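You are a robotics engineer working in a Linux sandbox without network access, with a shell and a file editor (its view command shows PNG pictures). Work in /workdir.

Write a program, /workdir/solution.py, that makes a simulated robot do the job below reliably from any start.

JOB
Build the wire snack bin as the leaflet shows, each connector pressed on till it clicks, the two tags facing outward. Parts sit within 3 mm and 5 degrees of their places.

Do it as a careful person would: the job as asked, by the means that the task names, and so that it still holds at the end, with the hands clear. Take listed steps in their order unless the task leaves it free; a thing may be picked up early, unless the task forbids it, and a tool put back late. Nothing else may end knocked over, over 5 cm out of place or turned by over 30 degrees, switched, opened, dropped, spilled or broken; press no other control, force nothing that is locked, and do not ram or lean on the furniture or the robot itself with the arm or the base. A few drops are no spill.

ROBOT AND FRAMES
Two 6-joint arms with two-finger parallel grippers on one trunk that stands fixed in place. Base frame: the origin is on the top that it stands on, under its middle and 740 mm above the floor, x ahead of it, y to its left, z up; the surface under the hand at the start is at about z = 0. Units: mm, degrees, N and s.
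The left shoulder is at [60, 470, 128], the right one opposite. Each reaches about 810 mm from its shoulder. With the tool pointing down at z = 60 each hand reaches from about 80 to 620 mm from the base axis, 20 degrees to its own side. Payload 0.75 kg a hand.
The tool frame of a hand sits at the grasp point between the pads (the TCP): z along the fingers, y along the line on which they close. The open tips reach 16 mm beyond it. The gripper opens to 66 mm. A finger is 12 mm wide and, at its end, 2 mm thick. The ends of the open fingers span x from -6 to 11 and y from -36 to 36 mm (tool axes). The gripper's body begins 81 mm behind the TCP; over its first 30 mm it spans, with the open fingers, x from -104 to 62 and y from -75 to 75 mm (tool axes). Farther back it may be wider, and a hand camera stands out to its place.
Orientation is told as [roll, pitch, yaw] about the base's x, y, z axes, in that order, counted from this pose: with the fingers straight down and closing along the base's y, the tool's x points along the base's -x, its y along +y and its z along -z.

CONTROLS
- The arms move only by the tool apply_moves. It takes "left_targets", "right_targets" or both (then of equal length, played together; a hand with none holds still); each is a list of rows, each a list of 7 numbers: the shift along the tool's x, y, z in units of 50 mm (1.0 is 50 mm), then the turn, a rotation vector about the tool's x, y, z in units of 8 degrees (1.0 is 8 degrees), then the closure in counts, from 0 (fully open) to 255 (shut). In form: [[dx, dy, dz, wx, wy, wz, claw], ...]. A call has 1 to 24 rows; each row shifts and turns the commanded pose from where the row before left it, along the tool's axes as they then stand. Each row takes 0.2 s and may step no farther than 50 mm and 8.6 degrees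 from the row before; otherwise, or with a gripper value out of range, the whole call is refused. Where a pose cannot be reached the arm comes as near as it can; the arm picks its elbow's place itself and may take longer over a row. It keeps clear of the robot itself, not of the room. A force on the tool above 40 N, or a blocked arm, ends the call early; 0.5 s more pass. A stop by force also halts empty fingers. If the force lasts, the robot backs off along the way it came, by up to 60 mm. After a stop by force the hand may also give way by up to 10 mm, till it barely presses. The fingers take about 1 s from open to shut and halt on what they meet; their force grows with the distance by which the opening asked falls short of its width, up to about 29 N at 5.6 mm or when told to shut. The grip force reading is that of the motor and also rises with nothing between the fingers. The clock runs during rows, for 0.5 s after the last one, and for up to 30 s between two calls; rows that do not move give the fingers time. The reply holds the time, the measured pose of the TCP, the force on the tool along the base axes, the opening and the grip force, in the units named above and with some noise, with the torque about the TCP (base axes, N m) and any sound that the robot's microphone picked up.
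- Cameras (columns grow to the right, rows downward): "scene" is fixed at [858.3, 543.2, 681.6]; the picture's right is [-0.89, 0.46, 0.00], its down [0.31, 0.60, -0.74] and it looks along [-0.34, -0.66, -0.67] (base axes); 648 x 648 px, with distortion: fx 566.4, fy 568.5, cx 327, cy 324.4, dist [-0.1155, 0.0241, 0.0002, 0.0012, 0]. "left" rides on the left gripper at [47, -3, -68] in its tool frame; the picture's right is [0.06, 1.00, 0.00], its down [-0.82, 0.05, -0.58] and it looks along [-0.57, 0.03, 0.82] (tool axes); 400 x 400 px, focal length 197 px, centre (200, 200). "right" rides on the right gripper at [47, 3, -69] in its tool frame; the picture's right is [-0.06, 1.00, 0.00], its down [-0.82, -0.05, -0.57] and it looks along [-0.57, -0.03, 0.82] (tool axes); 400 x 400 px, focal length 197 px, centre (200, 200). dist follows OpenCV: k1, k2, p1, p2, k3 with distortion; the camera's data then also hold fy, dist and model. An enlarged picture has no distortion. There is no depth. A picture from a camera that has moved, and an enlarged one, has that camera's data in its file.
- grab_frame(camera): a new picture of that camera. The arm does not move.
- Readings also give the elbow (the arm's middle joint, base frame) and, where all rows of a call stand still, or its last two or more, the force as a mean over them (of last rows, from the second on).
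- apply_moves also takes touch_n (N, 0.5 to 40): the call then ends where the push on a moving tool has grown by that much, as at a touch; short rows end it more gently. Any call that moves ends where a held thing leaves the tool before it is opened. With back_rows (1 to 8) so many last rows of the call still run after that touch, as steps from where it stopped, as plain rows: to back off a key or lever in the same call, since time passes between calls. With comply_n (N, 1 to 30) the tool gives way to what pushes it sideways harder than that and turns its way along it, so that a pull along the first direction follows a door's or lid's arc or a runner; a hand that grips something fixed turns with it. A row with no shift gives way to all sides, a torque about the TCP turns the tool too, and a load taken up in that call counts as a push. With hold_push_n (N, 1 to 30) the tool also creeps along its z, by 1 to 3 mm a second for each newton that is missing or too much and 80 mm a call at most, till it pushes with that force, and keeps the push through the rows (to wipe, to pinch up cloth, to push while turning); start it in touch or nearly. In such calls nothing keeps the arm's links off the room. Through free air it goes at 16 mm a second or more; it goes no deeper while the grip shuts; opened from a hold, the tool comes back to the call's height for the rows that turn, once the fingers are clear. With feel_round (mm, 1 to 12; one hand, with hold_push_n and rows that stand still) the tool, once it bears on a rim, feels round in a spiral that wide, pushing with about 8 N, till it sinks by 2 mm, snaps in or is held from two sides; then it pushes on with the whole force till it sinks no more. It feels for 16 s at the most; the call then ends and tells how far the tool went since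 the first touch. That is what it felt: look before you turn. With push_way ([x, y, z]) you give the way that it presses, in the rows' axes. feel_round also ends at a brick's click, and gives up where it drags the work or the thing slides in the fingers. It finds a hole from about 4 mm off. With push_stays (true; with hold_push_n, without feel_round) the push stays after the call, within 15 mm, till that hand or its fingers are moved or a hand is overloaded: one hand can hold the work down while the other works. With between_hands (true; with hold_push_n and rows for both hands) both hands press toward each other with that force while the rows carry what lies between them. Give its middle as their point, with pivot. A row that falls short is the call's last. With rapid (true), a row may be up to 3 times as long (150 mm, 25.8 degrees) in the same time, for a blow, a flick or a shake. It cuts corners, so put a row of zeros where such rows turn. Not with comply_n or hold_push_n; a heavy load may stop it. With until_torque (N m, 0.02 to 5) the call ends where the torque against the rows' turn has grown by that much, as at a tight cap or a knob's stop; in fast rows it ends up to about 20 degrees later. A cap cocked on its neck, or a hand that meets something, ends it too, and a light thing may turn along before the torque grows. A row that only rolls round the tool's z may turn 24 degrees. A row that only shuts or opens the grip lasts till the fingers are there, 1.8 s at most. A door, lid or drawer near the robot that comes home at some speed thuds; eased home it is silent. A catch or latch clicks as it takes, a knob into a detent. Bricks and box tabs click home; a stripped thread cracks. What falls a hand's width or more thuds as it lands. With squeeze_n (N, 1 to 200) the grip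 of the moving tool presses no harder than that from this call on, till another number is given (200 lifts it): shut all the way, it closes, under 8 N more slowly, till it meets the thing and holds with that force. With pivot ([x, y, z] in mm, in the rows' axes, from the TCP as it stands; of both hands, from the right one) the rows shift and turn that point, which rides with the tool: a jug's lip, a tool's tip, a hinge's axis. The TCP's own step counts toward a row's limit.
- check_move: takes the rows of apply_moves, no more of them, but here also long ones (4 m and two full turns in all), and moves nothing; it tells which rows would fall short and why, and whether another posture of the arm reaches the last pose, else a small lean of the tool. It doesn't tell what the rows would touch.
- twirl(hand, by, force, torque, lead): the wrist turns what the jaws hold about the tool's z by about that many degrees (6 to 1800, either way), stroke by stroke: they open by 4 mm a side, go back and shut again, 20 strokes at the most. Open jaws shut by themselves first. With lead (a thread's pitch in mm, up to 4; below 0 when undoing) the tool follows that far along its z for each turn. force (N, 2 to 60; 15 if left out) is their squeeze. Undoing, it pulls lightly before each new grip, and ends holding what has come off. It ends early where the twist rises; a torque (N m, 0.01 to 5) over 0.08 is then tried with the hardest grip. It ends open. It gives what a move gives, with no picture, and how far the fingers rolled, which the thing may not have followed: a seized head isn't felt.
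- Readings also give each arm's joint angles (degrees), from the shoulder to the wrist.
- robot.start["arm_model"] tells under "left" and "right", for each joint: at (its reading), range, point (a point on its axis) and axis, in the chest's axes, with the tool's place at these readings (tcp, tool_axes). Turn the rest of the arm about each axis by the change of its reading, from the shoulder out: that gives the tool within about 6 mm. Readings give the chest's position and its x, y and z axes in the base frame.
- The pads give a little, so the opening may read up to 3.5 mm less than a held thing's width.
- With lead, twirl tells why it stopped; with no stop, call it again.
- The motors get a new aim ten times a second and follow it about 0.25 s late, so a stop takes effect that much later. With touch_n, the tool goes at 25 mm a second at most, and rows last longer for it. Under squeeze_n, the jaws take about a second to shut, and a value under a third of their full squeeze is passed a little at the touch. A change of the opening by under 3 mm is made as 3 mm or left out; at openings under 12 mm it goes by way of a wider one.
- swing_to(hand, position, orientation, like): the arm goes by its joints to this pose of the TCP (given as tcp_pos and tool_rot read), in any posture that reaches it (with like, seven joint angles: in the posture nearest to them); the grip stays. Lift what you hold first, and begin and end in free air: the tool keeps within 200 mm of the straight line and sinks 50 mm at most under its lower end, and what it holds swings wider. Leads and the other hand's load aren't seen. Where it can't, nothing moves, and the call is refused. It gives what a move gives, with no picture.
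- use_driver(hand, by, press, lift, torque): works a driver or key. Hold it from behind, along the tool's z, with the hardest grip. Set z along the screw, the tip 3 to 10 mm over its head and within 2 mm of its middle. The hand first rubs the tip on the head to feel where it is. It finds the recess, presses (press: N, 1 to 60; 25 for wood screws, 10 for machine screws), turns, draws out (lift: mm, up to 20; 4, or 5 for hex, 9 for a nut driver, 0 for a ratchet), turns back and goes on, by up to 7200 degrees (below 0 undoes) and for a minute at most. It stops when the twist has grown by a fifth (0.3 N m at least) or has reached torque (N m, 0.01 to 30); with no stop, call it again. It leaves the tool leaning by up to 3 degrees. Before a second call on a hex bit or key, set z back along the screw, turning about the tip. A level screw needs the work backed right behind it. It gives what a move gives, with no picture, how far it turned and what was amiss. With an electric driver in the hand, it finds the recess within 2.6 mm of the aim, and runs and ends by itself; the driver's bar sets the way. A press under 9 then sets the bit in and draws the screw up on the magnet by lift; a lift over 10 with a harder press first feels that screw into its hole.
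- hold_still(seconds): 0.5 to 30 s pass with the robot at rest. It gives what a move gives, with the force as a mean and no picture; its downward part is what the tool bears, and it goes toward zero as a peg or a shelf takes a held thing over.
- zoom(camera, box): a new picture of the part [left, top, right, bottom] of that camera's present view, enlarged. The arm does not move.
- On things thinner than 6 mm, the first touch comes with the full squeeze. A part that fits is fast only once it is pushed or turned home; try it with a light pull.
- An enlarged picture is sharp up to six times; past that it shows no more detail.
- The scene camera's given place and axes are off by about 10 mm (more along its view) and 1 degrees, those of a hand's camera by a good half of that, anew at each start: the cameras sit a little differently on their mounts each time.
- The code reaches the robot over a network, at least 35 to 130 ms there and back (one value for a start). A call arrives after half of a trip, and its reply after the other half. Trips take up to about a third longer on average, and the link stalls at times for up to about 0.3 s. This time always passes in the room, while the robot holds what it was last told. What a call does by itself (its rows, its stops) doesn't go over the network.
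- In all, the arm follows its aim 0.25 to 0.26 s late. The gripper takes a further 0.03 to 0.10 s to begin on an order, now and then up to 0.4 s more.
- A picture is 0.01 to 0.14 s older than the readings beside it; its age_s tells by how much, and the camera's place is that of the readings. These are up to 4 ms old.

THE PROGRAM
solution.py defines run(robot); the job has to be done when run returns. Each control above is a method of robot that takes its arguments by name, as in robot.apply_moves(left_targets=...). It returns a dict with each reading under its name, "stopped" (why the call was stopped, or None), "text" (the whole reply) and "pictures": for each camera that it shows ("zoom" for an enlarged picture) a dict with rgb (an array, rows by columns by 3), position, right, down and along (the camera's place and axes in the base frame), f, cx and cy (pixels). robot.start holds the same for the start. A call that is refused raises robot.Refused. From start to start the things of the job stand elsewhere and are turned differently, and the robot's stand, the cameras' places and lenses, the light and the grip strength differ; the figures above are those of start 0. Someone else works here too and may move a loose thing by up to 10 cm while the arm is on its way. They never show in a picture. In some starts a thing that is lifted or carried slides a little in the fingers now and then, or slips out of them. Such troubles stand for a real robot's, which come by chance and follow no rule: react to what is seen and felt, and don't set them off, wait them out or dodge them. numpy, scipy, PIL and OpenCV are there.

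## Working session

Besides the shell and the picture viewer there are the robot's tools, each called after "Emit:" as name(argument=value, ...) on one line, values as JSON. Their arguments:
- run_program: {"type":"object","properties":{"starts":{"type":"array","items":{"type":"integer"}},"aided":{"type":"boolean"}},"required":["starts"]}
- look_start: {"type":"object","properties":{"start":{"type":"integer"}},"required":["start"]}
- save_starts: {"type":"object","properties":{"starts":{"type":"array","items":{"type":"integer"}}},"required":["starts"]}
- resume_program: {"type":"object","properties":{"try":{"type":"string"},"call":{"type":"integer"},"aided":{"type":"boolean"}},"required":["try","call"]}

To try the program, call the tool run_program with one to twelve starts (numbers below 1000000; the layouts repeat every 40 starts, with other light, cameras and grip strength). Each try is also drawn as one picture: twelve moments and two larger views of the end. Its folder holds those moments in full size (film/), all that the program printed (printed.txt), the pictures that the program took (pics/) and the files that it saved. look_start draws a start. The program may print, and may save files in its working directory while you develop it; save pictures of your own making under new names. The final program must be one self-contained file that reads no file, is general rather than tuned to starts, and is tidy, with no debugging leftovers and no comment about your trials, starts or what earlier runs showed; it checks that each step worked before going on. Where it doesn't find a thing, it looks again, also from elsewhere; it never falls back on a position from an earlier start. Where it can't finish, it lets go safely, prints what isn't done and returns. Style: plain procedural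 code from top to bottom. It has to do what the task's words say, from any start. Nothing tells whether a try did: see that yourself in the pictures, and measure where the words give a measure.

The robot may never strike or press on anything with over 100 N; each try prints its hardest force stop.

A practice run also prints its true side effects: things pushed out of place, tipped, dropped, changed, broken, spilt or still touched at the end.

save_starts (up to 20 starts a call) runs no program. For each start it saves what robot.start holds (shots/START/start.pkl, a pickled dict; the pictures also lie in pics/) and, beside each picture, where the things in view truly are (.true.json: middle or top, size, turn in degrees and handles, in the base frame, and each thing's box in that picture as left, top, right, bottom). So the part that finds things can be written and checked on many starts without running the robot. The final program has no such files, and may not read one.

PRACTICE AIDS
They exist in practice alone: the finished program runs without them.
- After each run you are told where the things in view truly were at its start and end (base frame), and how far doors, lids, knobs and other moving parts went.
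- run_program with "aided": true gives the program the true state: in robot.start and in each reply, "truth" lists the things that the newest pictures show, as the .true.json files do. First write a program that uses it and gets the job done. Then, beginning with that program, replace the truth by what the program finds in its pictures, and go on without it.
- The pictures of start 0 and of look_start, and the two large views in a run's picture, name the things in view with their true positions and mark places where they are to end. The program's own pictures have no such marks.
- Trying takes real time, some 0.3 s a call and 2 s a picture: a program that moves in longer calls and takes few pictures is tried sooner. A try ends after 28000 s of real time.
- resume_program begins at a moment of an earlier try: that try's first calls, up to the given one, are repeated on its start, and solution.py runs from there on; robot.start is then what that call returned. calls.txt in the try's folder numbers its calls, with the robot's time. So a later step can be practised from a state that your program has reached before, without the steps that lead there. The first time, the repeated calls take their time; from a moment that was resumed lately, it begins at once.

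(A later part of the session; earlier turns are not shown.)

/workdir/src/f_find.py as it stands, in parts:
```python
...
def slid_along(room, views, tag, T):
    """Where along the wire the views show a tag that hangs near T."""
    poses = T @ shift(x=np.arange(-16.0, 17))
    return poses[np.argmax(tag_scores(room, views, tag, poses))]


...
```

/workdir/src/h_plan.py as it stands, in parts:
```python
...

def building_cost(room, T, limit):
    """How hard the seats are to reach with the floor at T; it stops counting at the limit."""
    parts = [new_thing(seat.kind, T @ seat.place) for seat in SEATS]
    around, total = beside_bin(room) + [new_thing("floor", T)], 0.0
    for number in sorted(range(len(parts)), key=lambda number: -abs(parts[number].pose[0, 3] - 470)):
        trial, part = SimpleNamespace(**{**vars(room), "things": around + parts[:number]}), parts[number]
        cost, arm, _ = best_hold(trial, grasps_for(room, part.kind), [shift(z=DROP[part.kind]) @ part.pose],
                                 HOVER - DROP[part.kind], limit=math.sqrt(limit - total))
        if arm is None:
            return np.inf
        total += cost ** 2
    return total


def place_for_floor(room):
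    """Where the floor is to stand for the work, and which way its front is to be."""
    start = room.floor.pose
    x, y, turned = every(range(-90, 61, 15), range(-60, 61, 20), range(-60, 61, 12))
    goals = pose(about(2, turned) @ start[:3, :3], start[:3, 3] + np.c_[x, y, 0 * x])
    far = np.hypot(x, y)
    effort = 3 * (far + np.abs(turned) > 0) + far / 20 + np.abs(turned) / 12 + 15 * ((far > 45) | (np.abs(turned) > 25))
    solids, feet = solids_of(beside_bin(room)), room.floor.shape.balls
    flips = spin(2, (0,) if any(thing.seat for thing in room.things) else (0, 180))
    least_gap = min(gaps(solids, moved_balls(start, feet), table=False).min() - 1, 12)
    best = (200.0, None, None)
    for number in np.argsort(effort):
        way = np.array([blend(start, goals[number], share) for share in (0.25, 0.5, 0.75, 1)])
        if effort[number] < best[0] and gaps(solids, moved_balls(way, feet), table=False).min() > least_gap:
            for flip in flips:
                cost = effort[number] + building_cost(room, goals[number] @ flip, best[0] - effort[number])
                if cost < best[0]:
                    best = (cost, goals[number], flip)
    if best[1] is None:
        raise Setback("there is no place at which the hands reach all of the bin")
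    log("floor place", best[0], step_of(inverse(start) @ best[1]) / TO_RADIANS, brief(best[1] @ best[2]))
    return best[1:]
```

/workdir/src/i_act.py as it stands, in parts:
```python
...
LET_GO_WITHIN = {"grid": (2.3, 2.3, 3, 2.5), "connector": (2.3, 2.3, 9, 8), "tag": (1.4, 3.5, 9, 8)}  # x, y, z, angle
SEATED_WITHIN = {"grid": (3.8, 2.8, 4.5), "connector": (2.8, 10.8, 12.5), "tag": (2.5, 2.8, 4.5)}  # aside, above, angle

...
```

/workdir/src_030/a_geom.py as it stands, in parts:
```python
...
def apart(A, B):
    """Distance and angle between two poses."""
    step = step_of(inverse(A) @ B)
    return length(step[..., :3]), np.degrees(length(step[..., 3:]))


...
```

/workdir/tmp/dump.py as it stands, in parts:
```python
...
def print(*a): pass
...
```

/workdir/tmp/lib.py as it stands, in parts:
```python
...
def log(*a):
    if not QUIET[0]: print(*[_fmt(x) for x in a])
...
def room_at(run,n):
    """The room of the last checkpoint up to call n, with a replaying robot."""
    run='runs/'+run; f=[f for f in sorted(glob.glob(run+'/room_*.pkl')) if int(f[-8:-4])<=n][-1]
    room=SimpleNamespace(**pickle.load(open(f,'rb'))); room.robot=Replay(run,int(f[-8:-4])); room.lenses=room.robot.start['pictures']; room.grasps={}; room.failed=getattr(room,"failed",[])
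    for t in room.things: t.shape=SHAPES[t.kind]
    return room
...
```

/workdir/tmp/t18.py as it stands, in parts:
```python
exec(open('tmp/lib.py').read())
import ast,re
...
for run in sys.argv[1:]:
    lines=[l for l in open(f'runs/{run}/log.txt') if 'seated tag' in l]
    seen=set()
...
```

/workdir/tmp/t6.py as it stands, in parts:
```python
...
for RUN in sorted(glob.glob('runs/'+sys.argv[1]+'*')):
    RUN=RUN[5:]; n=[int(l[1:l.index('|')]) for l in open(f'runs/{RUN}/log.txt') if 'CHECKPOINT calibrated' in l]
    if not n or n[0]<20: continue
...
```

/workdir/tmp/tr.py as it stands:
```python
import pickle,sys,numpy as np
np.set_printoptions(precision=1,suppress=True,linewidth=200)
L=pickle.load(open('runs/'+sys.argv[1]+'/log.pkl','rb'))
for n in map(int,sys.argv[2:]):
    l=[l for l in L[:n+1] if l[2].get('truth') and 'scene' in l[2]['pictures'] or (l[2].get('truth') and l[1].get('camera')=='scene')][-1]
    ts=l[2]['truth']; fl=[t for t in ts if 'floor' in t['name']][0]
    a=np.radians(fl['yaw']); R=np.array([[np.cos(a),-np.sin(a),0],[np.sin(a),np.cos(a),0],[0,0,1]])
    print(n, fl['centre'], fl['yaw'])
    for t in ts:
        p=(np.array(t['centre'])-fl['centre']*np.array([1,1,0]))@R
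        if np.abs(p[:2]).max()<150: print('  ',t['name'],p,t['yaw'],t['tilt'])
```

```bash
cd /workdir; sed -i "s/poses = T @ shift(x=np.arange(-16.0, 17))/poses = T @ pose(p=np.outer(np.arange(-16, 17), EX))/" src/f_find.py; timeout 570 python3 tmp/t18.py 029_start{40,45,48,50,46,56} 030_start{43,51,85,41,90}
```

```text
start40 1239 3 salty true  -0.6 | old  -0.3 -0.6 (134,0.72) | coarse  -1 new  -0.2 -0.6 (135,0.73)
start40 1299 3 salty true  -0.5 | old   1.0  0.2 (29,0.48) | coarse  -1 new  -0.1  0.5 (28,0.64)
start40 1299 3 sweet true   0.8 | old  -0.1 -1.2 (111,0.70) | coarse  -0 new  -0.1 -1.2 (111,0.70)
start40 1307 3 salty true  -0.5 | old   0.5 -0.6 (93,0.65) | coarse  -0 new   0.6 -0.7 (94,0.65)
start40 1307 3 sweet true   0.8 | old  -0.4 -0.9 (74,0.58) | coarse   1 new  -0.3 -0.9 (73,0.60)
start45 1239 3 salty true  -2.4 | old  -0.8  0.4 (134,0.73) | coarse  -1 new  -0.8  0.4 (135,0.72)
start45 1299 3 salty true  -2.3 | old   0.9  0.2 (42,0.62) | coarse  -0 new   1.0  0.2 (43,0.63)
start45 1299 3 sweet true   0.4 | old   0.5 -0.3 (110,0.60) | coarse   1 new   0.5 -0.3 (108,0.62)
start45 1307 3 salty true  -2.3 | old   0.3 -0.5 (103,0.59) | coarse  -1 new  -1.9 -0.4 (101,0.56)
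start45 1307 3 sweet true   0.4 | old  -0.1 -0.6 (75,0.55) | coarse  -1 new  -0.2 -0.7 (79,0.57)
start45 1311 3 salty true  -2.3 | old  -0.7  0.2 (125,0.66) | coarse  -1 new  -0.7  0.1 (127,0.63)
start45 1311 3 sweet true   0.4 | old   0.5 -0.1 (44,0.73) | coarse   1 new   0.5 -0.0 (44,0.73)
start48 1232 3 salty true  -0.4 | old   0.5  0.1 (145,0.83) | coarse   1 new   0.5  0.0 (144,0.80)
start48 1290 3 salty true  -0.3 | old   0.4  0.2 (36,0.81) | coarse   3 new   0.4  0.2 (36,0.81)
start48 1290 3 sweet true   0.4 | old   0.3 -0.5 (148,0.65) | coarse   0 new   0.3 -0.4 (148,0.66)
start48 1299 3 salty true  -0.3 | old   0.4 -0.7 (102,0.60) | coarse   1 new   0.3 -0.7 (103,0.60)
start48 1299 3 sweet true   0.4 | old   0.4 -1.1 (97,0.53) | coarse   0 new   0.5 -1.2 (98,0.53)
start50 1158 3 salty true  -0.4 | old  -0.3 -0.3 (121,0.70) | coarse   0 new  -0.3 -0.3 (121,0.71)
start50 1223 3 salty true  -0.6 | old   0.6  0.0 (14,0.64) | coarse   9 new   6.7 -0.5 (10,0.30)
start50 1223 3 sweet true   0.5 | old   0.4 -0.4 (124,0.69) | coarse  -0 new   0.4 -0.4 (124,0.69)
start50 1232 3 salty true  -0.6 | old  -0.5  0.9 (122,0.51) | coarse   0 new  -0.5  0.9 (122,0.48)
start50 1232 3 sweet true   0.5 | old   0.5  0.1 (116,0.67) | coarse  -0 new   0.5  0.1 (116,0.66)
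start46 1157 3 salty true  -1.4 | old  -0.0  0.1 (162,0.56) | coarse  -1 new  -0.5 -0.9 (154,0.59)
start46 1223 3 salty true  -0.3 | old   0.4  0.1 (57,0.86) | coarse   1 new   0.4  0.1 (57,0.86)
start46 1223 3 sweet true  -0.8 | old  -0.4  0.0 (115,0.83) | coarse   0 new  -0.4  0.0 (115,0.83)
start46 1232 3 salty true  -0.3 | old   0.6 -0.5 (107,0.56) | coarse  -2 new  -0.9 -0.5 (104,0.51)
start46 1232 3 sweet true  -0.8 | old  -0.1  1.2 (72,0.64) | coarse   0 new  -0.1  1.1 (72,0.62)
start56 1123 3 salty true  -0.6 | old  -0.5  0.7 (105,0.82) | coarse  -1 new  -0.5  0.7 (105,0.82)
start56 1185 3 salty true   0.5 | old   0.0 -0.0 (0,0.00) | coarse  -2 new  -2.0 -0.0 (0,0.00)
start56 1185 3 sweet true  -0.5 | old   0.2  0.2 (122,0.75) | coarse   0 new   0.2  0.2 (122,0.75)
start56 1194 3 salty true   0.5 | old  -1.1  0.3 (122,0.53) | coarse   0 new  -1.1  0.3 (123,0.54)
start56 1194 3 sweet true  -0.5 | old   0.9 -0.6 (109,0.59) | coarse   0 new   0.9 -0.6 (109,0.59)
start43 2011 3 salty true   0.4 | old  -0.2  0.3 (123,0.80) | coarse   0 new  -0.2  0.3 (123,0.79)
start43 2077 3 salty true   0.5 | old  -0.0 -0.0 (0,0.00) | coarse -16 new -16.0  0.0 (6,0.00)
start43 2077 3 sweet true   4.5 | old   0.3  0.4 (118,0.60) | coarse   5 new   5.1 -0.0 (114,0.85)
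start43 2086 3 salty true   0.5 | old  -0.7  0.4 (115,0.50) | coarse  -1 new  -0.8  0.4 (114,0.48)
start43 2086 3 sweet true   4.5 | old   3.0 -0.7 (107,0.51) | coarse   5 new   5.1 -0.8 (100,0.74)
start43 2090 3 salty true   0.5 | old   0.5 -3.6 (40,0.75) | coarse   3 new   1.4  0.6 (41,0.51)
start43 2090 3 sweet true   4.5 | old   4.7 -0.3 (122,0.72) | coarse   5 new   4.8 -0.2 (122,0.68)
start43 2094 3 salty true   0.5 | old   0.4 -4.2 (42,0.67) | coarse   3 new   0.5 -4.1 (42,0.67)
start43 2094 3 sweet true   4.5 | old   4.9 -0.4 (122,0.76) | coarse   5 new   5.1 -0.3 (121,0.76)
start43 2101 3 salty true   0.5 | old  -0.5  0.1 (117,0.46) | coarse  -0 new  -0.5  0.1 (118,0.46)
start43 2101 3 sweet true   4.5 | old   4.1 -0.4 (105,0.55) | coarse   5 new   5.2 -0.6 (97,0.73)
start43 2112 3 salty true   0.5 | old   0.2 -0.4 (120,0.46) | coarse  -0 new   0.1 -0.4 (120,0.47)
start43 2112 3 sweet true   4.5 | old   4.4 -0.6 (106,0.59) | coarse   4 new   5.3 -0.6 (96,0.73)
start43 2124 3 salty true   0.5 | old  -0.0 -0.0 (120,0.44) | coarse   0 new  -0.0 -0.0 (119,0.44)
start43 2124 3 sweet true   4.5 | old   4.6 -0.6 (101,0.63) | coarse   5 new   5.4 -0.5 (100,0.73)
start43 2136 3 salty true   0.5 | old   0.2 -0.2 (118,0.47) | coarse   0 new   0.1 -0.1 (118,0.47)
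start43 2136 3 sweet true   4.5 | old   4.6 -0.5 (102,0.63) | coarse   4 new   5.3 -0.7 (97,0.73)
start43 2148 3 salty true   0.5 | old  -0.0 -0.2 (119,0.46) | coarse   0 new  -0.0 -0.2 (119,0.46)
start43 2148 3 sweet true   4.5 | old   4.5 -0.6 (100,0.60) | coarse   4 new   5.2 -0.6 (97,0.72)
start43 2160 3 salty true   0.5 | old  -0.1  0.2 (119,0.45) | coarse  -0 new  -0.1  0.2 (120,0.45)
start43 2160 3 sweet true   4.5 | old   3.0 -0.6 (105,0.47) | coarse   6 new   5.3 -0.6 (99,0.75)
start43 2172 3 salty true   0.5 | old  -0.0 -0.0 (119,0.45) | coarse   0 new  -0.0 -0.1 (119,0.45)
start43 2172 3 sweet true   4.5 | old   4.8 -0.8 (98,0.68) | coarse   4 new   5.2 -0.7 (97,0.74)
start43 2184 3 salty true   0.5 | old  -0.4  0.2 (115,0.46) | coarse  -0 new  -0.3  0.1 (115,0.45)
start43 2184 3 sweet true   4.5 | old   4.8 -0.7 (97,0.68) | coarse   4 new   5.2 -0.6 (94,0.74)
start43 2196 3 salty true   0.5 | old   0.0 -0.0 (117,0.43) | coarse   0 new  -0.0 -0.0 (117,0.43)
start43 2196 3 sweet true   4.5 | old   4.6 -0.6 (104,0.62) | coarse   4 new   5.3 -0.6 (95,0.72)
start51 1381 3 salty true   2.4 | old   2.1 -0.3 (161,0.68) | coarse   2 new   2.1 -0.3 (161,0.68)
start51 1447 3 salty true   1.8 | old   0.0 -0.1 (0,0.00) | coarse  16 new  16.0 -0.0 (0,0.00)
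start51 1447 3 sweet true   3.4 | old   3.2  0.2 (155,0.81) | coarse   4 new   3.2  0.2 (154,0.82)
start51 1454 3 salty true   1.8 | old   2.7 -0.2 (22,0.82) | coarse   4 new   2.7 -0.2 (22,0.82)
start51 1454 3 sweet true   3.4 | old   3.3  0.3 (151,0.73) | coarse   3 new   3.3  0.3 (152,0.72)
start51 1458 3 salty true   1.8 | old   2.7  0.5 (20,0.80) | coarse   4 new   2.7  0.4 (20,0.80)
start51 1458 3 sweet true   3.4 | old   3.3  0.4 (154,0.69) | coarse   3 new   3.3  0.4 (151,0.69)
start51 1465 3 salty true   1.8 | old   1.2  0.3 (166,0.47) | coarse   2 new   1.2  0.4 (164,0.49)
start51 1465 3 sweet true   3.4 | old   3.3  0.7 (142,0.54) | coarse   3 new   3.4  0.8 (146,0.55)
start51 1476 3 salty true   1.8 | old   1.2  0.4 (163,0.48) | coarse   2 new   1.8  0.5 (162,0.49)
start51 1476 3 sweet true   3.4 | old   3.4  0.7 (145,0.54) | coarse   4 new   3.5  0.8 (146,0.55)
start51 1488 3 salty true   1.8 | old   1.2  0.4 (162,0.48) | coarse   2 new   1.3  0.4 (162,0.49)
start51 1488 3 sweet true   3.4 | old   3.4  0.8 (144,0.56) | coarse   3 new   3.5  0.8 (145,0.56)
start51 1500 3 salty true   1.8 | old   1.2  0.4 (162,0.48) | coarse   2 new   1.4  0.5 (166,0.52)
start51 1500 3 sweet true   3.4 | old   3.3  0.8 (142,0.56) | coarse   3 new   3.4  0.8 (142,0.57)
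start51 1512 3 salty true   1.8 | old   1.2  0.4 (162,0.50) | coarse   2 new   1.5  0.5 (163,0.51)
start51 1512 3 sweet true   3.4 | old   3.3  0.7 (147,0.52) | coarse   3 new   3.4  0.8 (145,0.54)
start51 1524 3 salty true   1.8 | old   1.3  0.3 (161,0.51) | coarse   2 new   1.4  0.4 (164,0.52)
start51 1524 3 sweet true   3.4 | old   3.3  0.7 (142,0.54) | coarse   3 new   3.4  0.8 (144,0.53)
start51 1536 3 salty true   1.8 | old   1.2  0.3 (162,0.49) | coarse   2 new   1.3  0.4 (163,0.48)
start51 1536 3 sweet true   3.4 | old   3.3  0.7 (147,0.51) | coarse   3 new   3.4  0.8 (147,0.50)
start51 1549 3 salty true   1.8 | old   1.6  0.4 (157,0.48) | coarse   2 new   2.5  0.5 (157,0.52)
start51 1549 3 sweet true   3.4 | old   3.1  0.6 (144,0.53) | coarse   3 new   3.4  0.8 (143,0.52)
start51 1561 3 salty true   1.8 | old   1.2  0.4 (165,0.48) | coarse   2 new   1.3  0.5 (164,0.52)
start51 1561 3 sweet true   3.4 | old   3.3  0.6 (141,0.54) | coarse   3 new   3.5  0.8 (137,0.57)
start85 1527 3 salty true  -0.2 | old  -0.4  0.8 (132,0.73) | coarse  -1 new  -0.4  0.8 (132,0.73)
start85 1586 3 salty true  -0.2 | old   1.6  1.0 (31,0.58) | coarse   4 new   5.7 -0.3 (29,0.45)
start85 1586 3 sweet true  -5.7 | old  -5.2 -0.1 (133,0.79) | coarse  -5 new  -5.1  0.3 (133,0.80)
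start85 1593 3 salty true  -0.2 | old  -0.5 -0.4 (54,0.57) | coarse  -1 new  -0.9 -0.1 (57,0.54)
start85 1593 3 sweet true  -5.7 | old  -4.9  0.4 (95,0.53) | coarse  -6 new  -5.6  0.3 (91,0.64)
start85 1597 3 salty true  -0.2 | old   0.3 -0.5 (62,0.60) | coarse   3 new   0.3 -0.5 (63,0.60)
start85 1597 3 sweet true  -5.7 | old  -5.4  0.3 (94,0.71) | coarse  -6 new  -5.6  0.2 (96,0.64)
start85 1604 3 salty true  -0.2 | old   0.5  0.2 (94,0.63) | coarse   2 new   0.5  0.2 (94,0.65)
start85 1604 3 sweet true  -5.7 | old  -5.8 -0.5 (90,0.61) | coarse  -7 new  -5.9 -0.5 (89,0.62)
start85 1615 3 salty true  -0.2 | old   0.6  0.1 (94,0.63) | coarse  -0 new   0.6  0.1 (94,0.63)
start85 1615 3 sweet true  -5.7 | old  -5.8 -0.4 (87,0.67) | coarse  -6 new  -6.0 -0.5 (87,0.64)
start85 1629 3 salty true  -0.2 | old   0.6  0.1 (93,0.61) | coarse   1 new   0.6  0.1 (92,0.64)
start85 1629 3 sweet true  -5.7 | old  -6.0 -0.4 (86,0.65) | coarse  -6 new  -6.0 -0.4 (85,0.66)
start85 1641 3 salty true  -0.2 | old   0.9  0.2 (90,0.67) | coarse   1 new   0.9  0.2 (94,0.62)
start85 1641 3 sweet true  -5.7 | old  -5.8 -0.4 (86,0.63) | coarse  -6 new  -5.9 -0.4 (87,0.63)
start85 1653 3 salty true  -0.2 | old   0.5  0.1 (94,0.67) | coarse   0 new   0.5  0.1 (94,0.66)
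start85 1653 3 sweet true  -5.7 | old  -5.7 -0.4 (86,0.63) | coarse  -6 new  -5.9 -0.4 (88,0.61)
start85 1665 3 salty true  -0.2 | old   0.6  0.2 (93,0.66) | coarse   1 new   0.6  0.1 (91,0.67)
start85 1665 3 sweet true  -5.7 | old  -5.8 -0.3 (82,0.65) | coarse  -3 new  -5.8 -0.3 (84,0.64)
start85 1677 3 salty true  -0.2 | old   0.7  0.1 (93,0.63) | coarse   1 new   0.8  0.1 (93,0.65)
start85 1677 3 sweet true  -5.7 | old  -5.8 -0.4 (85,0.68) | coarse  -6 new  -5.8 -0.4 (86,0.65)
start85 1689 3 salty true  -0.2 | old   0.8  0.2 (89,0.69) | coarse   1 new   0.8  0.2 (90,0.69)
start85 1689 3 sweet true  -5.7 | old  -5.8 -0.2 (83,0.65) | coarse  -6 new  -6.0 -0.2 (85,0.62)
start85 1701 3 salty true  -0.2 | old   0.7  0.2 (94,0.61) | coarse   1 new   0.7  0.2 (92,0.63)
start85 1701 3 sweet true  -5.7 | old  -5.7 -0.5 (86,0.67) | coarse  -3 new  -5.7 -0.4 (87,0.67)
start41 1920 3 salty true   6.5 | old  -0.5  0.0 (131,0.39) | coarse   7 new   7.3 -0.1 (123,0.84)
start41 1928 3 salty true   6.5 | old   0.0 -0.2 (120,0.28) | coarse   7 new   7.5 -0.2 (103,0.76)
start41 1932 3 salty true   6.5 | old   2.7 -0.1 (131,0.27) | coarse   8 new   7.8 -0.2 (113,0.55)
start41 1998 3 salty true   0.2 | old   0.8 -0.5 (130,0.75) | coarse   1 new   0.8 -0.5 (130,0.75)
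start41 2055 3 salty true   1.0 | old   0.4 -0.9 (25,0.84) | coarse   3 new   2.8 -0.2 (24,0.83)
start41 2055 3 sweet true  -0.4 | old  -0.4 -0.9 (112,0.77) | coarse  -0 new  -0.4 -0.9 (112,0.77)
start41 2063 3 salty true   1.0 | old   0.7 -0.7 (121,0.52) | coarse   1 new   0.7 -0.7 (121,0.52)
start41 2063 3 sweet true  -0.4 | old  -0.7 -0.1 (105,0.67) | coarse   0 new  -0.7 -0.1 (105,0.67)
start90 1273 3 salty true  -3.2 | old  -1.5 -0.4 (125,0.67) | coarse  -1 new  -1.5 -0.4 (126,0.65)
start90 1339 3 salty true  -2.5 | old  -0.0 -0.0 (0,0.00) | coarse -16 new -16.0 -0.0 (3,0.00)
start90 1339 3 sweet true  -1.3 | old  -1.1 -0.5 (140,0.75) | coarse  -1 new  -1.1 -0.5 (140,0.74)
start90 1348 3 salty true  -2.5 | old  -1.7  1.2 (137,0.39) | coarse  -1 new  -1.8  1.2 (139,0.40)
start90 1348 3 sweet true  -1.3 | old  -1.0  0.1 (127,0.69) | coarse  -1 new  -1.0  0.1 (128,0.69)
start90 1352 3 salty true  -2.5 | old  -1.4 -0.9 (143,0.51) | coarse  -2 new  -2.0  0.2 (139,0.52)
start90 1352 3 sweet true  -1.3 | old  -1.0 -0.5 (67,0.69) | coarse  -0 new  -1.0 -0.6 (67,0.67)
```

```bash
cd /workdir; cat tmp/judge.py; python3 tmp/judge.py 029; python3 tmp/tr.py 030_start90 1352 | head -30; grep -e "lowered" -e "seated tag" -e "seen tag" -e "seen floor" runs/030_start90/log.txt | tail -22 | cut -c1-230
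```

```text
"""Offsets of the parts from their seats, by the newest truth that lists each (aided runs)."""
import pickle,sys,glob,numpy as np
np.set_printoptions(precision=1,suppress=True,linewidth=200)
for d in sorted(glob.glob(f'runs/{sys.argv[1]}_start*')):
    L=pickle.load(open(d+'/log.pkl','rb'))
    l=[l for l in L if l[2].get('truth') and l[1].get('camera')=='scene' and any('floor' in t['name'] for t in l[2]['truth'])][-1]
    ts=l[2]['truth']; fl=[t for t in ts if 'floor' in t['name']][0]
    cs=np.array([t['centre'] for t in ts if 'connector' in t['name']],float)
    a=np.radians(fl['yaw']); R=np.array([[np.cos(a),-np.sin(a),0],[np.sin(a),np.cos(a),0],[0,0,1]])
    out=[]
    for t in ts:
        p=(np.array(t['centre'])-fl['centre']*np.array([1,1,0]))@R
        if 'tag' in t['name']: out.append((t['name'][:5],(np.abs(p)-[62.5,62.5,111]).round(1).tolist(),t['tilt']))
    print(d[5:],len(ts),out)
029_start40 16 [('sweet', [0.8, -0.3, 1.0], 0), ('salty', [-0.5, -0.2, 1.0], 0)]
029_start45 16 [('sweet', [0.4, -0.3, 1.0], 0), ('salty', [-2.3, -0.6, 1.0], 0)]
029_start46 16 [('sweet', [-0.8, -0.3, 1.0], 0), ('salty', [-0.3, -0.8, 1.0], 0)]
029_start47 16 [('sweet', [-0.0, 0.3, 1.0], 0), ('salty', [-1.0, 0.6, 1.0], 0)]
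029_start48 16 [('sweet', [0.4, -0.3, 1.0], 0), ('salty', [-0.3, -0.6, 1.0], 0)]
029_start50 16 [('sweet', [0.5, -0.4, 1.0], 0), ('salty', [-0.6, 1.5, 1.0], 0)]
029_start54 16 [('sweet', [-0.8, 0.2, 1.0], 0), ('salty', [0.8, -0.0, 1.0], 0)]
029_start55 16 [('sweet', [0.2, 0.0, 1.0], 0), ('salty', [-1.9, -0.3, 1.0], 0)]
029_start56 16 [('sweet', [-0.5, 0.5, 1.0], 0), ('salty', [0.5, -0.5, 1.0], 0)]
029_start57 16 [('sweet', [-1.5, -0.9, 1.0], 0), ('salty', [0.2, 0.1, 1.0], 0)]
029_start58 16 [('sweet', [-0.6, 0.1, 1.0], 0), ('salty', [0.1, -0.6, 1.0], 0)]
029_start59 16 [('sweet', [0.4, 1.0, 1.0], 0), ('salty', [1.0, 0.4, 1.0], 0)]
1352 [512.0, 111.0, 10.0] 11.0
   wire bin floor [ 0.  0. 10.] 11.0 0
   wire grid [62.2 63.3 63. ] -169.0 180
   wire grid [-62.1  63.   63. ] -79.0 90
   wire grid [125.3   0.1  63. ] 101.0 0
   wire grid [ 0.  0. 63.] -79.0 180
   wire grid [-125.3   -0.1   63. ] -79.0 180
   wire grid [ 62.3 -62.   63. ] 100.0 90
   wire grid [-63.  -62.1  63. ] -80.0 90
   sweet tag [ 61.2  63.5 112. ] -169.0 0
   salty tag [-60.   63.6 112. ] -169.0 0
   slotted connector [124.4  63.4 116. ] 11.0 0
   slotted connector [  0.1  63.2 116. ] 101.0 0
   slotted connector [-125.2  -62.3  116. ] 101.0 0
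   slotted connector [-125.3   63.1  116. ] -170.0 0
   slotted connector [  0.1 -62.2 116. ] -79.0 0
   slotted connector [124.5 -61.9 116. ] -169.0 0
[1263|2110|154]   seen floor 971 0.96 [509.6, 114.4, 0.3, -0.0, 0.0, -168.5] ['off', [1.6, 0.4, -9.7], 'yaw', -168.54, 11.0, 'tilt', 0.05, 0]
[1263|2115|158]   seen tag 125 0.6 [436.1, 163.4, 112.8, 1.4, -0.4, -169.2] ['off', [0.1, 0.4, -0.2], 'yaw', -169.22, -168.0, 'tilt', 1.45, 1]
[1263|2115|158]   lowered [-0.3, -0.1, 1.6] 1.61
[1273|2144|158]   seen floor 987 0.92 [512.6, 112.8, 0.0, 0.1, -0.0, -168.5] ['off', [1.6, -0.2, -10.0], 'yaw', -168.51, 12.0, 'tilt', 0.08, 0]
[1273|2145|158]   seated tag 125 0.67 [-1.5, -0.4, 0.1] 1.21 ['off', [0.4, 0.5, -1.0], 'yaw', -168.74, -168.0, 'tilt', 1.14, 0]
[1285|2163|159]   seen tag 92 0.67 [430.3, 369.9, 27.4, -2.9, -0.1, 20.7] ['off', [-0.7, 0.9, -2.6], 'yaw', 20.74, 21.0, 'tilt', 2.85, 3]
[1301|2191|160]   seen floor 590 0.92 [512.2, 113.7, -0.0, 0.1, -0.0, -168.4] ['off', [1.2, 0.7, -10.0], 'yaw', -168.37, 12.0, 'tilt', 0.11, 0]
[1301|2192|161]   seen tag 191 0.61 [560.6, 228.1, 157.5, -4.8, 0.1, -167.9] ['off', [0.6, 1.1, -0.5], 'yaw', -167.93, -168.0, 'tilt', 4.79, 1]
[1311|2205|162]   seen floor 846 0.95 [512.2, 113.5, 0.2, 0.1, 0.0, -168.4] ['off', [1.2, 0.5, -9.8], 'yaw', -168.35, 12.0, 'tilt', 0.06, 0]
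[1311|2211|165]   seen tag 168 0.57 [560.2, 193.7, 132.6, 1.1, 0.1, -168.3] ['off', [0.2, 1.7, -0.4], 'yaw', -168.26, -169.0, 'tilt', 1.08, 4]
[1328|2247|166]   seen floor 865 0.98 [512.7, 112.4, 0.1, -0.0, -0.0, -168.9] ['off', [0.7, 1.4, -9.9], 'yaw', -168.89, 11.0, 'tilt', 0.01, 0]
[1328|2257|170]   seen tag 135 0.59 [560.0, 185.7, 115.5, 0.9, 0.2, -168.5] ['off', [1.0, 1.7, -0.5], 'yaw', -168.49, -169.0, 'tilt', 0.94, 3]
[1332|2270|170]   seen floor 857 0.97 [512.8, 112.4, 0.1, 0.1, -0.0, -168.9] ['off', [0.8, 1.4, -9.9], 'yaw', -168.91, 11.0, 'tilt', 0.06, 0]
[1332|2273|172]   seen tag 131 0.6 [561.5, 186.2, 114.1, -0.7, -0.4, -168.7] ['off', [1.5, 1.2, -0.9], 'yaw', -168.69, -169.0, 'tilt', 0.83, 2]
[1332|2273|172]   lowered [0.6, -0.4, 3.0] 0.9
[1339|2284|172]   seen floor 950 0.94 [512.7, 112.3, 0.1, 0.1, 0.0, -168.9] ['off', [0.7, 1.3, -9.9], 'yaw', -168.91, 11.0, 'tilt', 0.13, 0]
[1339|2284|172]   seated tag 140 0.75 [1.1, -0.5, -0.1] 2.0 ['off', [0.8, 1.1, -1.1], 'yaw', -168.24, -169.0, 'tilt', 1.75, 0]
[1348|2295|173]   seen floor 2480 0.93 [512.3, 111.7, -0.7, -0.0, -0.0, -169.0] ['off', [0.3, 0.7, -10.7], 'yaw', -168.99, 11.0, 'tilt', 0.04, 0]
[1348|2295|173]   seated tag 128 0.7 [1.0, 0.0, 1.0] 2.69 ['off', [0.8, -0.3, -0.9], 'yaw', -168.03, -169.0, 'tilt', 2.55, 0]
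[1348|2295|174]   seated tag 137 0.37 [-1.7, 1.2, -0.6] 4.51 ['off', [-0.1, -1.7, -2.4], 'yaw', -169.05, -169.0, 'tilt', 4.48, 0]
[1352|2301|174]   seen floor 1317 0.89 [512.6, 112.8, 0.1, -0.1, 0.1, -168.9] ['off', [0.6, 1.8, -9.9], 'yaw', -168.91, 11.0, 'tilt', 0.11, 0]
[1352|2302|174]   seated tag 143 0.52 [-1.4, -0.9, 0.4] 3.91 ['off', [-0.6, 1.0, -0.4], 'yaw', -169.45, -169.0, 'tilt', 3.95, 0]
```

```bash
cd /workdir; sed -i 's/"tag": (2.5, 2.8, 4.5)}  # aside/"tag": (2.2, 2.8, 4.5)}  # aside/' src/i_act.py; cat > tmp/t19.py <<'E'
exec(open('tmp/lib.py').read())
src=open('src/h_plan.py').read()
i=src.index('def place_for_floor'); exec(src[i:].replace('15 * ((far','PEN * ((far'))
for run in sys.argv[1:]:
    n=[int(l[1:l.index('|')]) for l in open(f'runs/{run}/log.txt') if 'CHECKPOINT calibrated' in l][0]
    room=room_at(run,n)
    for PEN in (15,0):
        t=time.time(); g,f=place_for_floor(room)
        print(run,PEN,'building',round(building_cost(room,g@f,200),1),'moved',apart(g,room.floor.pose),round(time.time()-t))
E
timeout 570 python3 tmp/t19.py 030_start43 030_start41 030_start52 029_start54
```

```text
floor place 25.68 [5.8, -39.6, 0.0, -0.0, 0.0, 12.0] [524.7, 147.5, -0.3, 0.0, 0.1, -176.3]
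030_start43 15 building 19.7 moved (np.float64(39.999999996836976), np.float64(11.99999999999999)) 23
floor place 16.32 [14.8, 2.2, 0.0, -0.1, 0.0, 60.0] [509.7, 107.5, -0.3, 0.0, 0.1, -128.3]
030_start43 0 building 7.6 moved (np.float64(14.999999999050608), np.float64(60.00000000000001)) 4
floor place 13.57 [-5.2, -39.7, 0.0, -0.0, 0.0, 12.0] [507.9, -45.2, 0.0, -0.0, -0.0, -160.5]
030_start41 15 building 7.6 moved (np.float64(40.00000000204509), np.float64(12.000000000000004)) 21
floor place 10.39 [-14.9, 2.0, -0.0, -0.1, 0.0, 60.0] [492.9, -5.2, 0.0, -0.0, -0.0, -112.5]
030_start41 0 building 1.6 moved (np.float64(15.000000000972838), np.float64(59.99999999999999)) 4
floor place 10.45 [36.9, -21.5, -0.0, 0.0, 0.0, -24.0] [500.9, 152.2, -0.1, 0.1, -0.0, -63.3]
030_start52 15 building 3.3 moved (np.float64(42.720018727353406), np.float64(24.000000000000007)) 24
floor place 8.62 [47.5, 13.0, 0.1, -0.0, -0.0, -0.0] [470.9, 132.2, -0.1, 0.1, -0.0, -39.3]
030_start52 0 building 3.2 moved (np.float64(49.244289009232126), np.float64(1.2148542294494808e-14)) 6
floor place 10.35 [-14.3, 14.0, 0.0, 0.0, -0.0, 12.0] [535.6, -124.3, -0.1, 0.1, 0.1, -33.7]
029_start54 15 building 5.4 moved (np.float64(19.999999998412118), np.float64(12.000000000000004)) 26
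floor place 9.67 [17.1, 46.2, 0.0, -0.0, 0.1, -36.0] [490.6, -124.3, -0.1, 0.1, 0.1, -81.7]
029_start54 0 building 1.2 moved (np.float64(49.24428900533333), np.float64(35.99999999999999)) 7
```

```bash
cd /workdir; cat src/c_arm.py; sed -n 60,174p src/a_geom.py; sed -n 1,96p src/b_parts.py
```

```text
# ------------------------------------------------------------------ moving the arms
# arm.q holds the true joint angles (reading plus calibrated offset), arm.aim the angles commanded.

STIFFNESS = np.radians([130.0, 250.0, 230.0, 70.0, 70.0, 70.0])  # N m for a degree
FULL_OPENING = 66.0


class Setback(Exception):
    """A step did not work; the text says what was amiss."""


def read_pose(reply, side):
    turned = Rotation.from_euler("xyz", reply[side + "_tool_rot"], degrees=True)
    return pose(turned.as_matrix() @ TOOL_DOWN, reply[side + "_tcp_pos"])


def camera_pose(picture):
    u, _, vt = np.linalg.svd(np.array([picture["right"], picture["down"], picture["along"]], float).T)
    return pose(u @ vt, picture["position"])


def new_arm(start, side):
    tool = read_pose(start, side)
    mount = inverse(tool) @ camera_pose(start["pictures"][side])
    read = joints_for(side, tool, np.delete(start[side + "_joint angles"], 2))
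    return SimpleNamespace(side=side, offset=np.zeros(6), q=read, tool=tool, aim=read, slack=np.zeros(6),
                           told_mount=mount, mount=mount, opening=FULL_OPENING, width=FULL_OPENING,
                           force=np.zeros(3), held=None, grip=None)


def take_in(room, reply):
    """Notes a reply's readings; what a hand holds goes with it."""
    for side, arm in room.arms.items():
        like = np.delete(reply[side + "_joint angles"], 2)
        read = joints_for(side, read_pose(reply, side), like)
        if not np.abs(read - like).max() < 3:
            read = like
        arm.q = read + arm.offset
        arm.tool = forward(side, arm.q)
        arm.width = reply[side + "_gripper_width"]
        arm.force = np.array(reply.get(side + "_mean force", reply[side + "_ft_force"]))
        if arm.held is not None:
            arm.held.pose = arm.tool @ arm.grip
    room.clicks += any(sound in reply["text"].lower() for sound in ("snap", "click"))


def give(side, q):
    """How far each joint sags under the arm's weight, and how far friction lets it lag, in degrees."""
    sag = 0.0028 * np.linalg.norm((chain(side, q)[1][3] - SHOULDER[side])[:2])
    return np.array([0, sag, 0.45, 0, 0, 0]), np.array([0.15, 0.25 + 0.5 * sag, 0.27, 0.1, 0.15, 0.12])


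def aim_for(arm, q, slack):
    sag, lag = give(arm.side, q)
    return q - arm.offset - sag + slack * lag


def strain(arm):
    """The part of the command that neither sag nor friction accounts for."""
    return arm.aim - aim_for(arm, arm.q, arm.slack)


def resync(room, arm):
    """Makes the robot's commanded pose and ours the same again, where the arm now stands."""
    arm.aim, arm.slack = aim_for(arm, arm.q, 0), np.zeros(6)
    T = forward(arm.side, arm.aim)
    angles = Rotation.from_matrix(T[:3, :3] @ TOOL_DOWN).as_euler("xyz", degrees=True)
    try:
        take_in(room, room.robot.swing_to(hand=arm.side, position=T[:3, 3].tolist(), orientation=angles.tolist(),
                                          like=np.insert(arm.aim, 2, 0).tolist()))
    except room.robot.Refused:
        arm.aim = arm.q - arm.offset


def play(room, arm, aims, rest=1):
    """Sends the command through a list of joint angles, then lets `rest` rows pass."""
    claw = float(round(255 * (1 - arm.opening / FULL_OPENING)))
    rows, before, start = [], arm.q, arm.aim
    for aim in aims:
        line = forward(arm.side, np.linspace(arm.aim, aim, 13))
        far, wide = apart(line[:-1], line[1:])
        count = math.ceil(max(12 * far.max() / 40, 12 * wide.max() / 8, np.abs(aim - arm.aim).max() / 9, 0.5))
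        line = forward(arm.side, np.linspace(arm.aim, aim, count + 1))
        steps = step_of(inverse(line[:-1]) @ line[1:]) / TO_RADIANS / [50, 50, 50, 8, 8, 8]
        rows += [step + [claw] for step in steps.tolist()]
        arm.aim = aim
    rows += [[0.0] * 6 + [claw]] * rest
    for first in range(0, len(rows), 24):
        reply = room.robot.apply_moves(**{arm.side + "_targets": rows[first:first + 24]})
        take_in(room, reply)
        if reply["stopped"]:
            resync(room, arm)
            raise Setback(f"the {arm.side} arm was stopped: {reply['stopped']}")
    taken_up = (arm.aim - start) - (arm.q - before)
    arm.slack = np.clip(arm.slack + taken_up / give(arm.side, arm.q)[1], -1, 1)


def follow(room, arm, path, keep=1.0, rest=1):
    """Leads the arm through true joint angles, making up for sag and friction.
    With keep = 1 the error that is left over from the last move is made up for as well."""
    extra, slack, last, aims = keep * strain(arm), arm.slack, arm.q, []
    for q in path:
        way = q - last
        slack = slack + (np.sign(way) - slack) * np.minimum(np.abs(way) / 0.08, np.where(np.abs(way) > 1, 1, 0.75))
        aims.append(aim_for(arm, q, slack) + extra)
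        last = q
    before = arm.q
    play(room, arm, aims, rest)
    arm.slack = np.where(np.abs(arm.q - before) > 0.5, slack, arm.slack)


def line_to(arm, T):
    """Joint angles along the straight line from the tool's pose to T."""
    far, wide = apart(arm.tool, T)
    count = math.ceil(max(far / 20, wide / 6, 0.5))
    return [joints_for(arm.side, within_reach(arm.side, blend(arm.tool, T, (i + 1) / count)), arm.q) for i in range(count)]


def glide(room, arm, T, rest=1):
    path = line_to(arm, T)
    follow(room, arm, path, keep=1.0 if len(path) < 3 else 0.0, rest=rest)


def miss(arm, T, point):
    """From where the tool-frame `point` is to where it would be with the tool at T."""
    return carry(T, point) - carry(arm.tool, point)


def settle(room, arm, T, way, point=(0, 0, 0), across=0.6, along=2.0, tries=7):
    """Corrects the pose till the tool-frame `point` is within `across` mm of the line through its goal."""
    for _ in range(tries):
        off = miss(arm, T, point)
        if np.linalg.norm(np.cross(off, way)) < across and abs(off @ way) < along and apart(arm.tool, T)[1] < 0.6:
            return
        glide(room, arm, T)


def stretch(arm, since):
    """How far (base axes, mm) the command has run ahead of the tool since the strain was `since`."""
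    return jacobian(arm.side, arm.q)[:3] @ np.radians(strain(arm) - since)


def ease_to(room, arm, T, way, point=(0, 0, 0), step=3.0, near=0.7, limit=9.0):
    """Goes to T along `way` in short, corrected steps, till it is there or held up; gives the mm still to go."""
    free = strain(arm)
    for _ in range(int(miss(arm, T, point) @ way / step) + 9):
        left = miss(arm, T, point) @ way
        if left < near or np.linalg.norm(stretch(arm, free)) > limit:
            break
        glide(room, arm, shift(*(-way * max(left - step, 0))) @ T)
    return miss(arm, T, point) @ way


def relax(room, arm):
    """Takes the push off whatever the tool bears on."""
    play(room, arm, [aim_for(arm, arm.q, 0)])
    arm.slack = np.zeros(6)


def push(room, arm, T, force):
    """One step toward pushing with `force` (base axes, N), the tool turned as in T."""
    J = jacobian(arm.side, arm.q)
    lacking = force + arm.force
    lacking *= min(1.0, 5.0 / max(np.linalg.norm(lacking), 1e-6))
    twist = np.concatenate([np.zeros(3), turn_vector(T[:3, :3] @ arm.tool[:3, :3].T)])
    change = J[:3].T @ lacking / 1000 / STIFFNESS + 0.7 * np.degrees(np.linalg.solve(J, twist))
    play(room, arm, [arm.aim + change], rest=2)


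def set_fingers(room, arm, opening):
    rows = 2 + math.ceil(abs(opening - arm.width) / 13)
    arm.opening = opening
    play(room, arm, [], rest=rows)

def shift(x=0.0, y=0.0, z=0.0):
    return pose(p=(x, y, z))


def spin(axis, degrees):
    return pose(about(axis, degrees))


def inverse(T):
    R = np.swapaxes(T[..., :3, :3], -1, -2)
    return pose(R, -(R @ T[..., :3, 3:])[..., 0])


def carry(T, points):
    """Points moved by a pose, or by each of several poses."""
    moved = np.asarray(points, float) @ np.swapaxes(T[..., :3, :3], -1, -2)
    return moved + (T[..., None, :3, 3] if np.ndim(points) > 1 else T[..., :3, 3])


def nudge(step):
    """Pose of a step: shift in mm, then rotation vector in radians."""
    return pose(turn(step[3:]), step[:3])


def step_of(T):
    return np.concatenate([T[..., :3, 3], turn_vector(T[..., :3, :3])], axis=-1)


def apart(A, B):
    """Distance and angle between two poses."""
    step = step_of(inverse(A) @ B)
    return length(step[..., :3]), np.degrees(length(step[..., 3:]))


def blend(A, B, share):
    step = turn_vector(A[:3, :3].T @ B[:3, :3])
    return pose(A[:3, :3] @ turn(step * share), A[:3, 3] + share * (B[:3, 3] - A[:3, 3]))


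def bearing(v):
    return np.degrees(np.arctan2(v[..., 1], v[..., 0]))


def tool_pose(p, heading, tilt):
    """Fingers at p, pointing down and by `tilt` toward `heading`."""
    return pose(about(2, heading) @ about(1, -np.asarray(tilt)) @ TOOL_DOWN, p)


def every(*values):
    """All combinations of the given values, one array for each."""
    return [axis.ravel() for axis in np.meshgrid(*values, indexing="ij")]


# ------------------------------------------------------------------ the arms' build

SIDES = ("left", "right")
SIGN = {"left": -1.0, "right": 1.0}
SHOULDER = {"left": np.array([60.0, 470.0, 128.2]), "right": np.array([60.0, -470.0, 128.2])}
UPPER_ARM = np.array([60.0, 0.0, 300.0])
FOREARM, HAND = 300.0, 199.7
JOINT_LOW = np.array([-120.0, -70.0, 30.0, -130.0, 14.0, -168.0])
JOINT_HIGH = np.array([120.0, 65.0, 150.0, 130.0, 120.0, 168.0])


def chain(side, q):
    """Tool pose, and a point and the axis of each joint, at the joint angles q."""
    s = SIGN[side]
    waist = about(2, s * q[..., 0])
    elbow = SHOULDER[side] + waist @ about(1, q[..., 1]) @ UPPER_ARM
    forearm = waist @ about(1, q[..., 1] + q[..., 2])
    wrist = elbow + FOREARM * forearm[..., 2]
    rolled = forearm @ about(2, s * q[..., 3])
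    R = rolled @ about(1, q[..., 4]) @ about(2, s * q[..., 5])
    shoulder = np.broadcast_to(SHOULDER[side], elbow.shape)
    points = np.stack([shoulder, shoulder, elbow, wrist, wrist, wrist], axis=-2)
    axes = np.stack([s * waist[..., 2], waist[..., 1], waist[..., 1], s * forearm[..., 2], rolled[..., 1],
                     s * R[..., 2]], axis=-2)
    return pose(R, wrist + HAND * R[..., 2]), points, axes


def forward(side, q):
    return chain(side, q)[0]


def jacobian(side, q):
    """Motion of the TCP (base axes; mm, radians) for a radian of each joint."""
    T, points, axes = chain(side, q)
    return np.vstack([np.cross(axes, T[:3, 3] - points).T, axes.T])


def joints_for(side, T, like=None):
    """Joint angles for a tool pose, elbow up; NaN where it is too far."""
    s = SIGN[side]
    w = T[..., :3, 3] - HAND * T[..., :3, 2] - SHOULDER[side]
    upper = length(UPPER_ARM)
    cosine = (length(w) ** 2 - upper ** 2 - FOREARM ** 2) / (2 * upper * FOREARM)
    bend, kink = np.arccos(np.where(np.abs(cosine) > 1, np.nan, cosine)), math.atan2(UPPER_ARM[0], UPPER_ARM[2])
    lean = np.arctan2(length(w[..., :2]), w[..., 2]) - np.arctan2(FOREARM * np.sin(bend), upper + FOREARM * cosine)
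    waist, shoulder, elbow = bearing(w), np.degrees(lean - kink), np.degrees(bend + kink)
    M = np.swapaxes(about(2, waist) @ about(1, shoulder + elbow), -1, -2) @ T[..., :3, :3]
    pitch = np.degrees(np.arccos(np.clip(M[..., 2, 2], -1, 1)))
    q = np.stack([s * waist, shoulder, elbow, s * bearing(M[..., 2]), pitch,
                  s * bearing(M[..., 2, :] * [-1, 1, 1])], axis=-1)
    if like is not None:
        q[..., 3::2] += 360 * np.round((like[3::2] - q[..., 3::2]) / 360)
    return q


def within_reach(side, T):
    """The tool pose, drawn in toward the shoulder if it would stretch the arm out."""
    w = T[:3, 3] - HAND * T[:3, 2] - SHOULDER[side]
    return pose(p=-unit(w) * max(length(w) - 597, 0)) @ T



# ------------------------------------------------------------------ the things on the table
# A shape has solids (to keep clear of), wires (dark lines: two ends and a radius), marks (points on
# wires and edges that pictures are matched to) and balls (its bulk while it is carried).

AT, ALONG, FACE_A, FACE_B, RADIUS, OUTLINE = slice(0, 3), slice(3, 6), slice(6, 9), slice(9, 12), 12, 13
BOARD_TOP = 9.0
FEET = [(x, y) for x in (-125.0, 0.0, 125.0) for y in (-62.5, 62.5)]
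SQUARE_TURNS = np.array([spin(1, a) @ spin(2, b) for a in (0, 90, 180, 270) for b in (0, 180)])


def solid(centre, half, is_round=False, opaque=True, R=np.eye(3)):
    return SimpleNamespace(pose=pose(R, centre), half=np.array(half, float), is_round=is_round, opaque=opaque)


def moved_wires(T, wires):
    return np.hstack([carry(T, wires[:, :3]), carry(T, wires[:, 3:6]), wires[:, 6:]])


def moved_marks(T, marks):
    turned = (marks[:, 3:12].reshape(-1, 3) @ T[:3, :3].T).reshape(-1, 9)
    return np.hstack([carry(T, marks[:, AT]), turned, marks[:, 12:]])


def wire_marks(wires):
    shares = [(cell + part) / 5 for cell in range(5) for part in (0.27, 0.5, 0.73)]
    return [[*(w[:3] + share * (w[3:6] - w[:3])), *unit(w[3:6] - w[:3]), *[0] * 6, w[6], 0]
            for w in wires for share in shares]


def box_marks(box, spacing, outline=False):
    marks = []
    for axis, a, b in itertools.product(range(3), (-1, 1), (-1, 1)):
        along, first, second = np.roll(np.eye(3), -axis, axis=0)
        count = math.ceil(2 * box.half[axis] / spacing)
        for share in (np.arange(count) + 0.5) * 2 / count - 1:
            point = box.pose[:3, 3] + box.half * (share * along + a * first + b * second)
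            marks.append([*point, *along, *(a * first), *(b * second), 0, outline])
    return marks


def connector_marks():
    marks = []
    for angle in np.arange(0, 360, 7.5):
        out, around, _ = about(2, angle).T
        marks.append([*(17.7 * out + 9.7 * EZ), *around, *EZ, *out, 0, 0])
        if 20 < angle % 90 < 70:
            marks.append([*(18 * out - 10 * EZ), *around, *-EZ, *out, 0, 0])
        marks += [[*(18 * out + z * EZ), *EZ, *about(2, angle - 3.75)[:, 0], *about(2, angle + 3.75)[:, 0], 0, 1]
                  for z in (-7, -3.5, 0, 3.5, 7)]
        if angle % 90 == 0:
            marks += [[*(17.85 * out + y * around + z * EZ), *EZ, *out, *out, 0, 0]
                      for y in (-2.3, 2.3) for z in (-4, -2, 0, 2, 3.5)]
            marks += [[*(18 * out + y * around + 5 * EZ), *around, *out, *out, 0, 0] for y in (-0.8, 0.8)]
            marks += [[*(r * out + y * around - 10 * EZ), *out, *-EZ, *-EZ, 0, 0] for y in (-4.3, 4.3) for r in (7, 10, 13, 16)]
    return marks


def shape(solids, wires=np.zeros((0, 7)), marks=(), balls=(), alike=(np.eye(4),)):
    """`alike` lists the turns that leave the shape as it is."""
    return SimpleNamespace(solids=solids, wires=wires, marks=np.array(wire_marks(wires) + list(marks), float),
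                           balls=np.array(balls, float), alike=np.array(alike))


def make_shapes():
    lines = np.linspace(-56, 56, 6)
    grid = np.array([[*ends, 2 if abs(at) > 50 else 1] for at in lines
                     for ends in ((at, 0, -56, at, 0, 56), (-56, 0, at, 56, 0, at))], float)
    fine = np.linspace(-56, 56, 21)
    grid_balls = [(x, 0, z, 2) for i, x in enumerate(fine) for k, z in enumerate(fine)
                  if i % 20 == 0 or k % 20 == 0 or i % 4 == k % 4 == 0]
    floor = np.vstack([moved_wires(pose(about(0, 90), (x, 0, 2)), grid) for x in (-62.5, 62.5)])
    leaning = pose(about(1, -30.5), (0, 0, 1))
    panels = np.array([(0, y, low, 0, y, low + 130, 0.4) for y in np.linspace(-202, 202, 5) for low in (7, 137)]
                      + [(0, y, z, 0, y + 202, z, 0.4) for y in (-202, 0) for z in (7, 137, 267)], float)
    board = solid((0, 0, BOARD_TOP / 2), (128, 88.5, BOARD_TOP / 2))
    fins = [solid((-98, y, 27.5), (2, 26.5, 18.5)) for y in (-45, 45)]
    rack = solid((0, 0, BOARD_TOP / 2), (139.5, 75, BOARD_TOP / 2))
    tag = [solid((0, 0, 15.5), (22, 5.5, 5.5)), solid((0, -4, -5.5), (22, 1.5, 15.5)), solid((0, 4, 2), (22, 1.5, 8))]
    tag_balls = [(x, y, z, 1.5) for x in np.linspace(-20.5, 20.5, 7)
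                 for y, low in ((-4, -19.5), (4, -4.5)) for z in np.linspace(low, 19.5, 6)]
    rim = [(*about(2, angle)[:2, 0] * 15, z, 3) for angle in range(0, 360, 20) for z in (-7, 0, 7)]
    return {
        "grid": shape([solid(ORIGIN, (58, 2, 58), opaque=False)], grid, balls=grid_balls, alike=SQUARE_TURNS),
        "floor": shape([solid((0, 0, 2), (121, 58, 2), opaque=False)]
                       + [solid((x, y, 10), (18, 18, 10), is_round=True) for x, y in FEET], floor,
                       balls=[(x, y, 19, 18) for x in np.linspace(-125, 125, 11) for y in (-62.5, -21, 21, 62.5)]),
        "connector": shape([solid(ORIGIN, (18, 18, 10), is_round=True)], marks=connector_marks(),
                           balls=rim + [(0, 0, 0, 10)], alike=spin(2, (0, 90, 180, 270))),
        "tag": shape(tag, marks=[mark for box in tag for mark in box_marks(box, 4, True)], balls=tag_balls),
        "rack": shape([rack] + [solid((0, y, 19), (135, 7, 10)) for y in (-56, 56)], marks=box_marks(rack, 25, True)),
        "board": shape([board] + fins, marks=box_marks(board, 16, True) + [mark for fin in fins for mark in box_marks(fin, 9)
                                                             if mark[2] > BOARD_TOP + 1]),
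        "leaflet": shape([solid(carry(leaning, (-25, 0, 148)), (25, 211, 150), R=leaning[:3, :3]),
                          solid((-135, 0, 55), (60, 211, 55))], moved_wires(leaning, panels)),
    }
```

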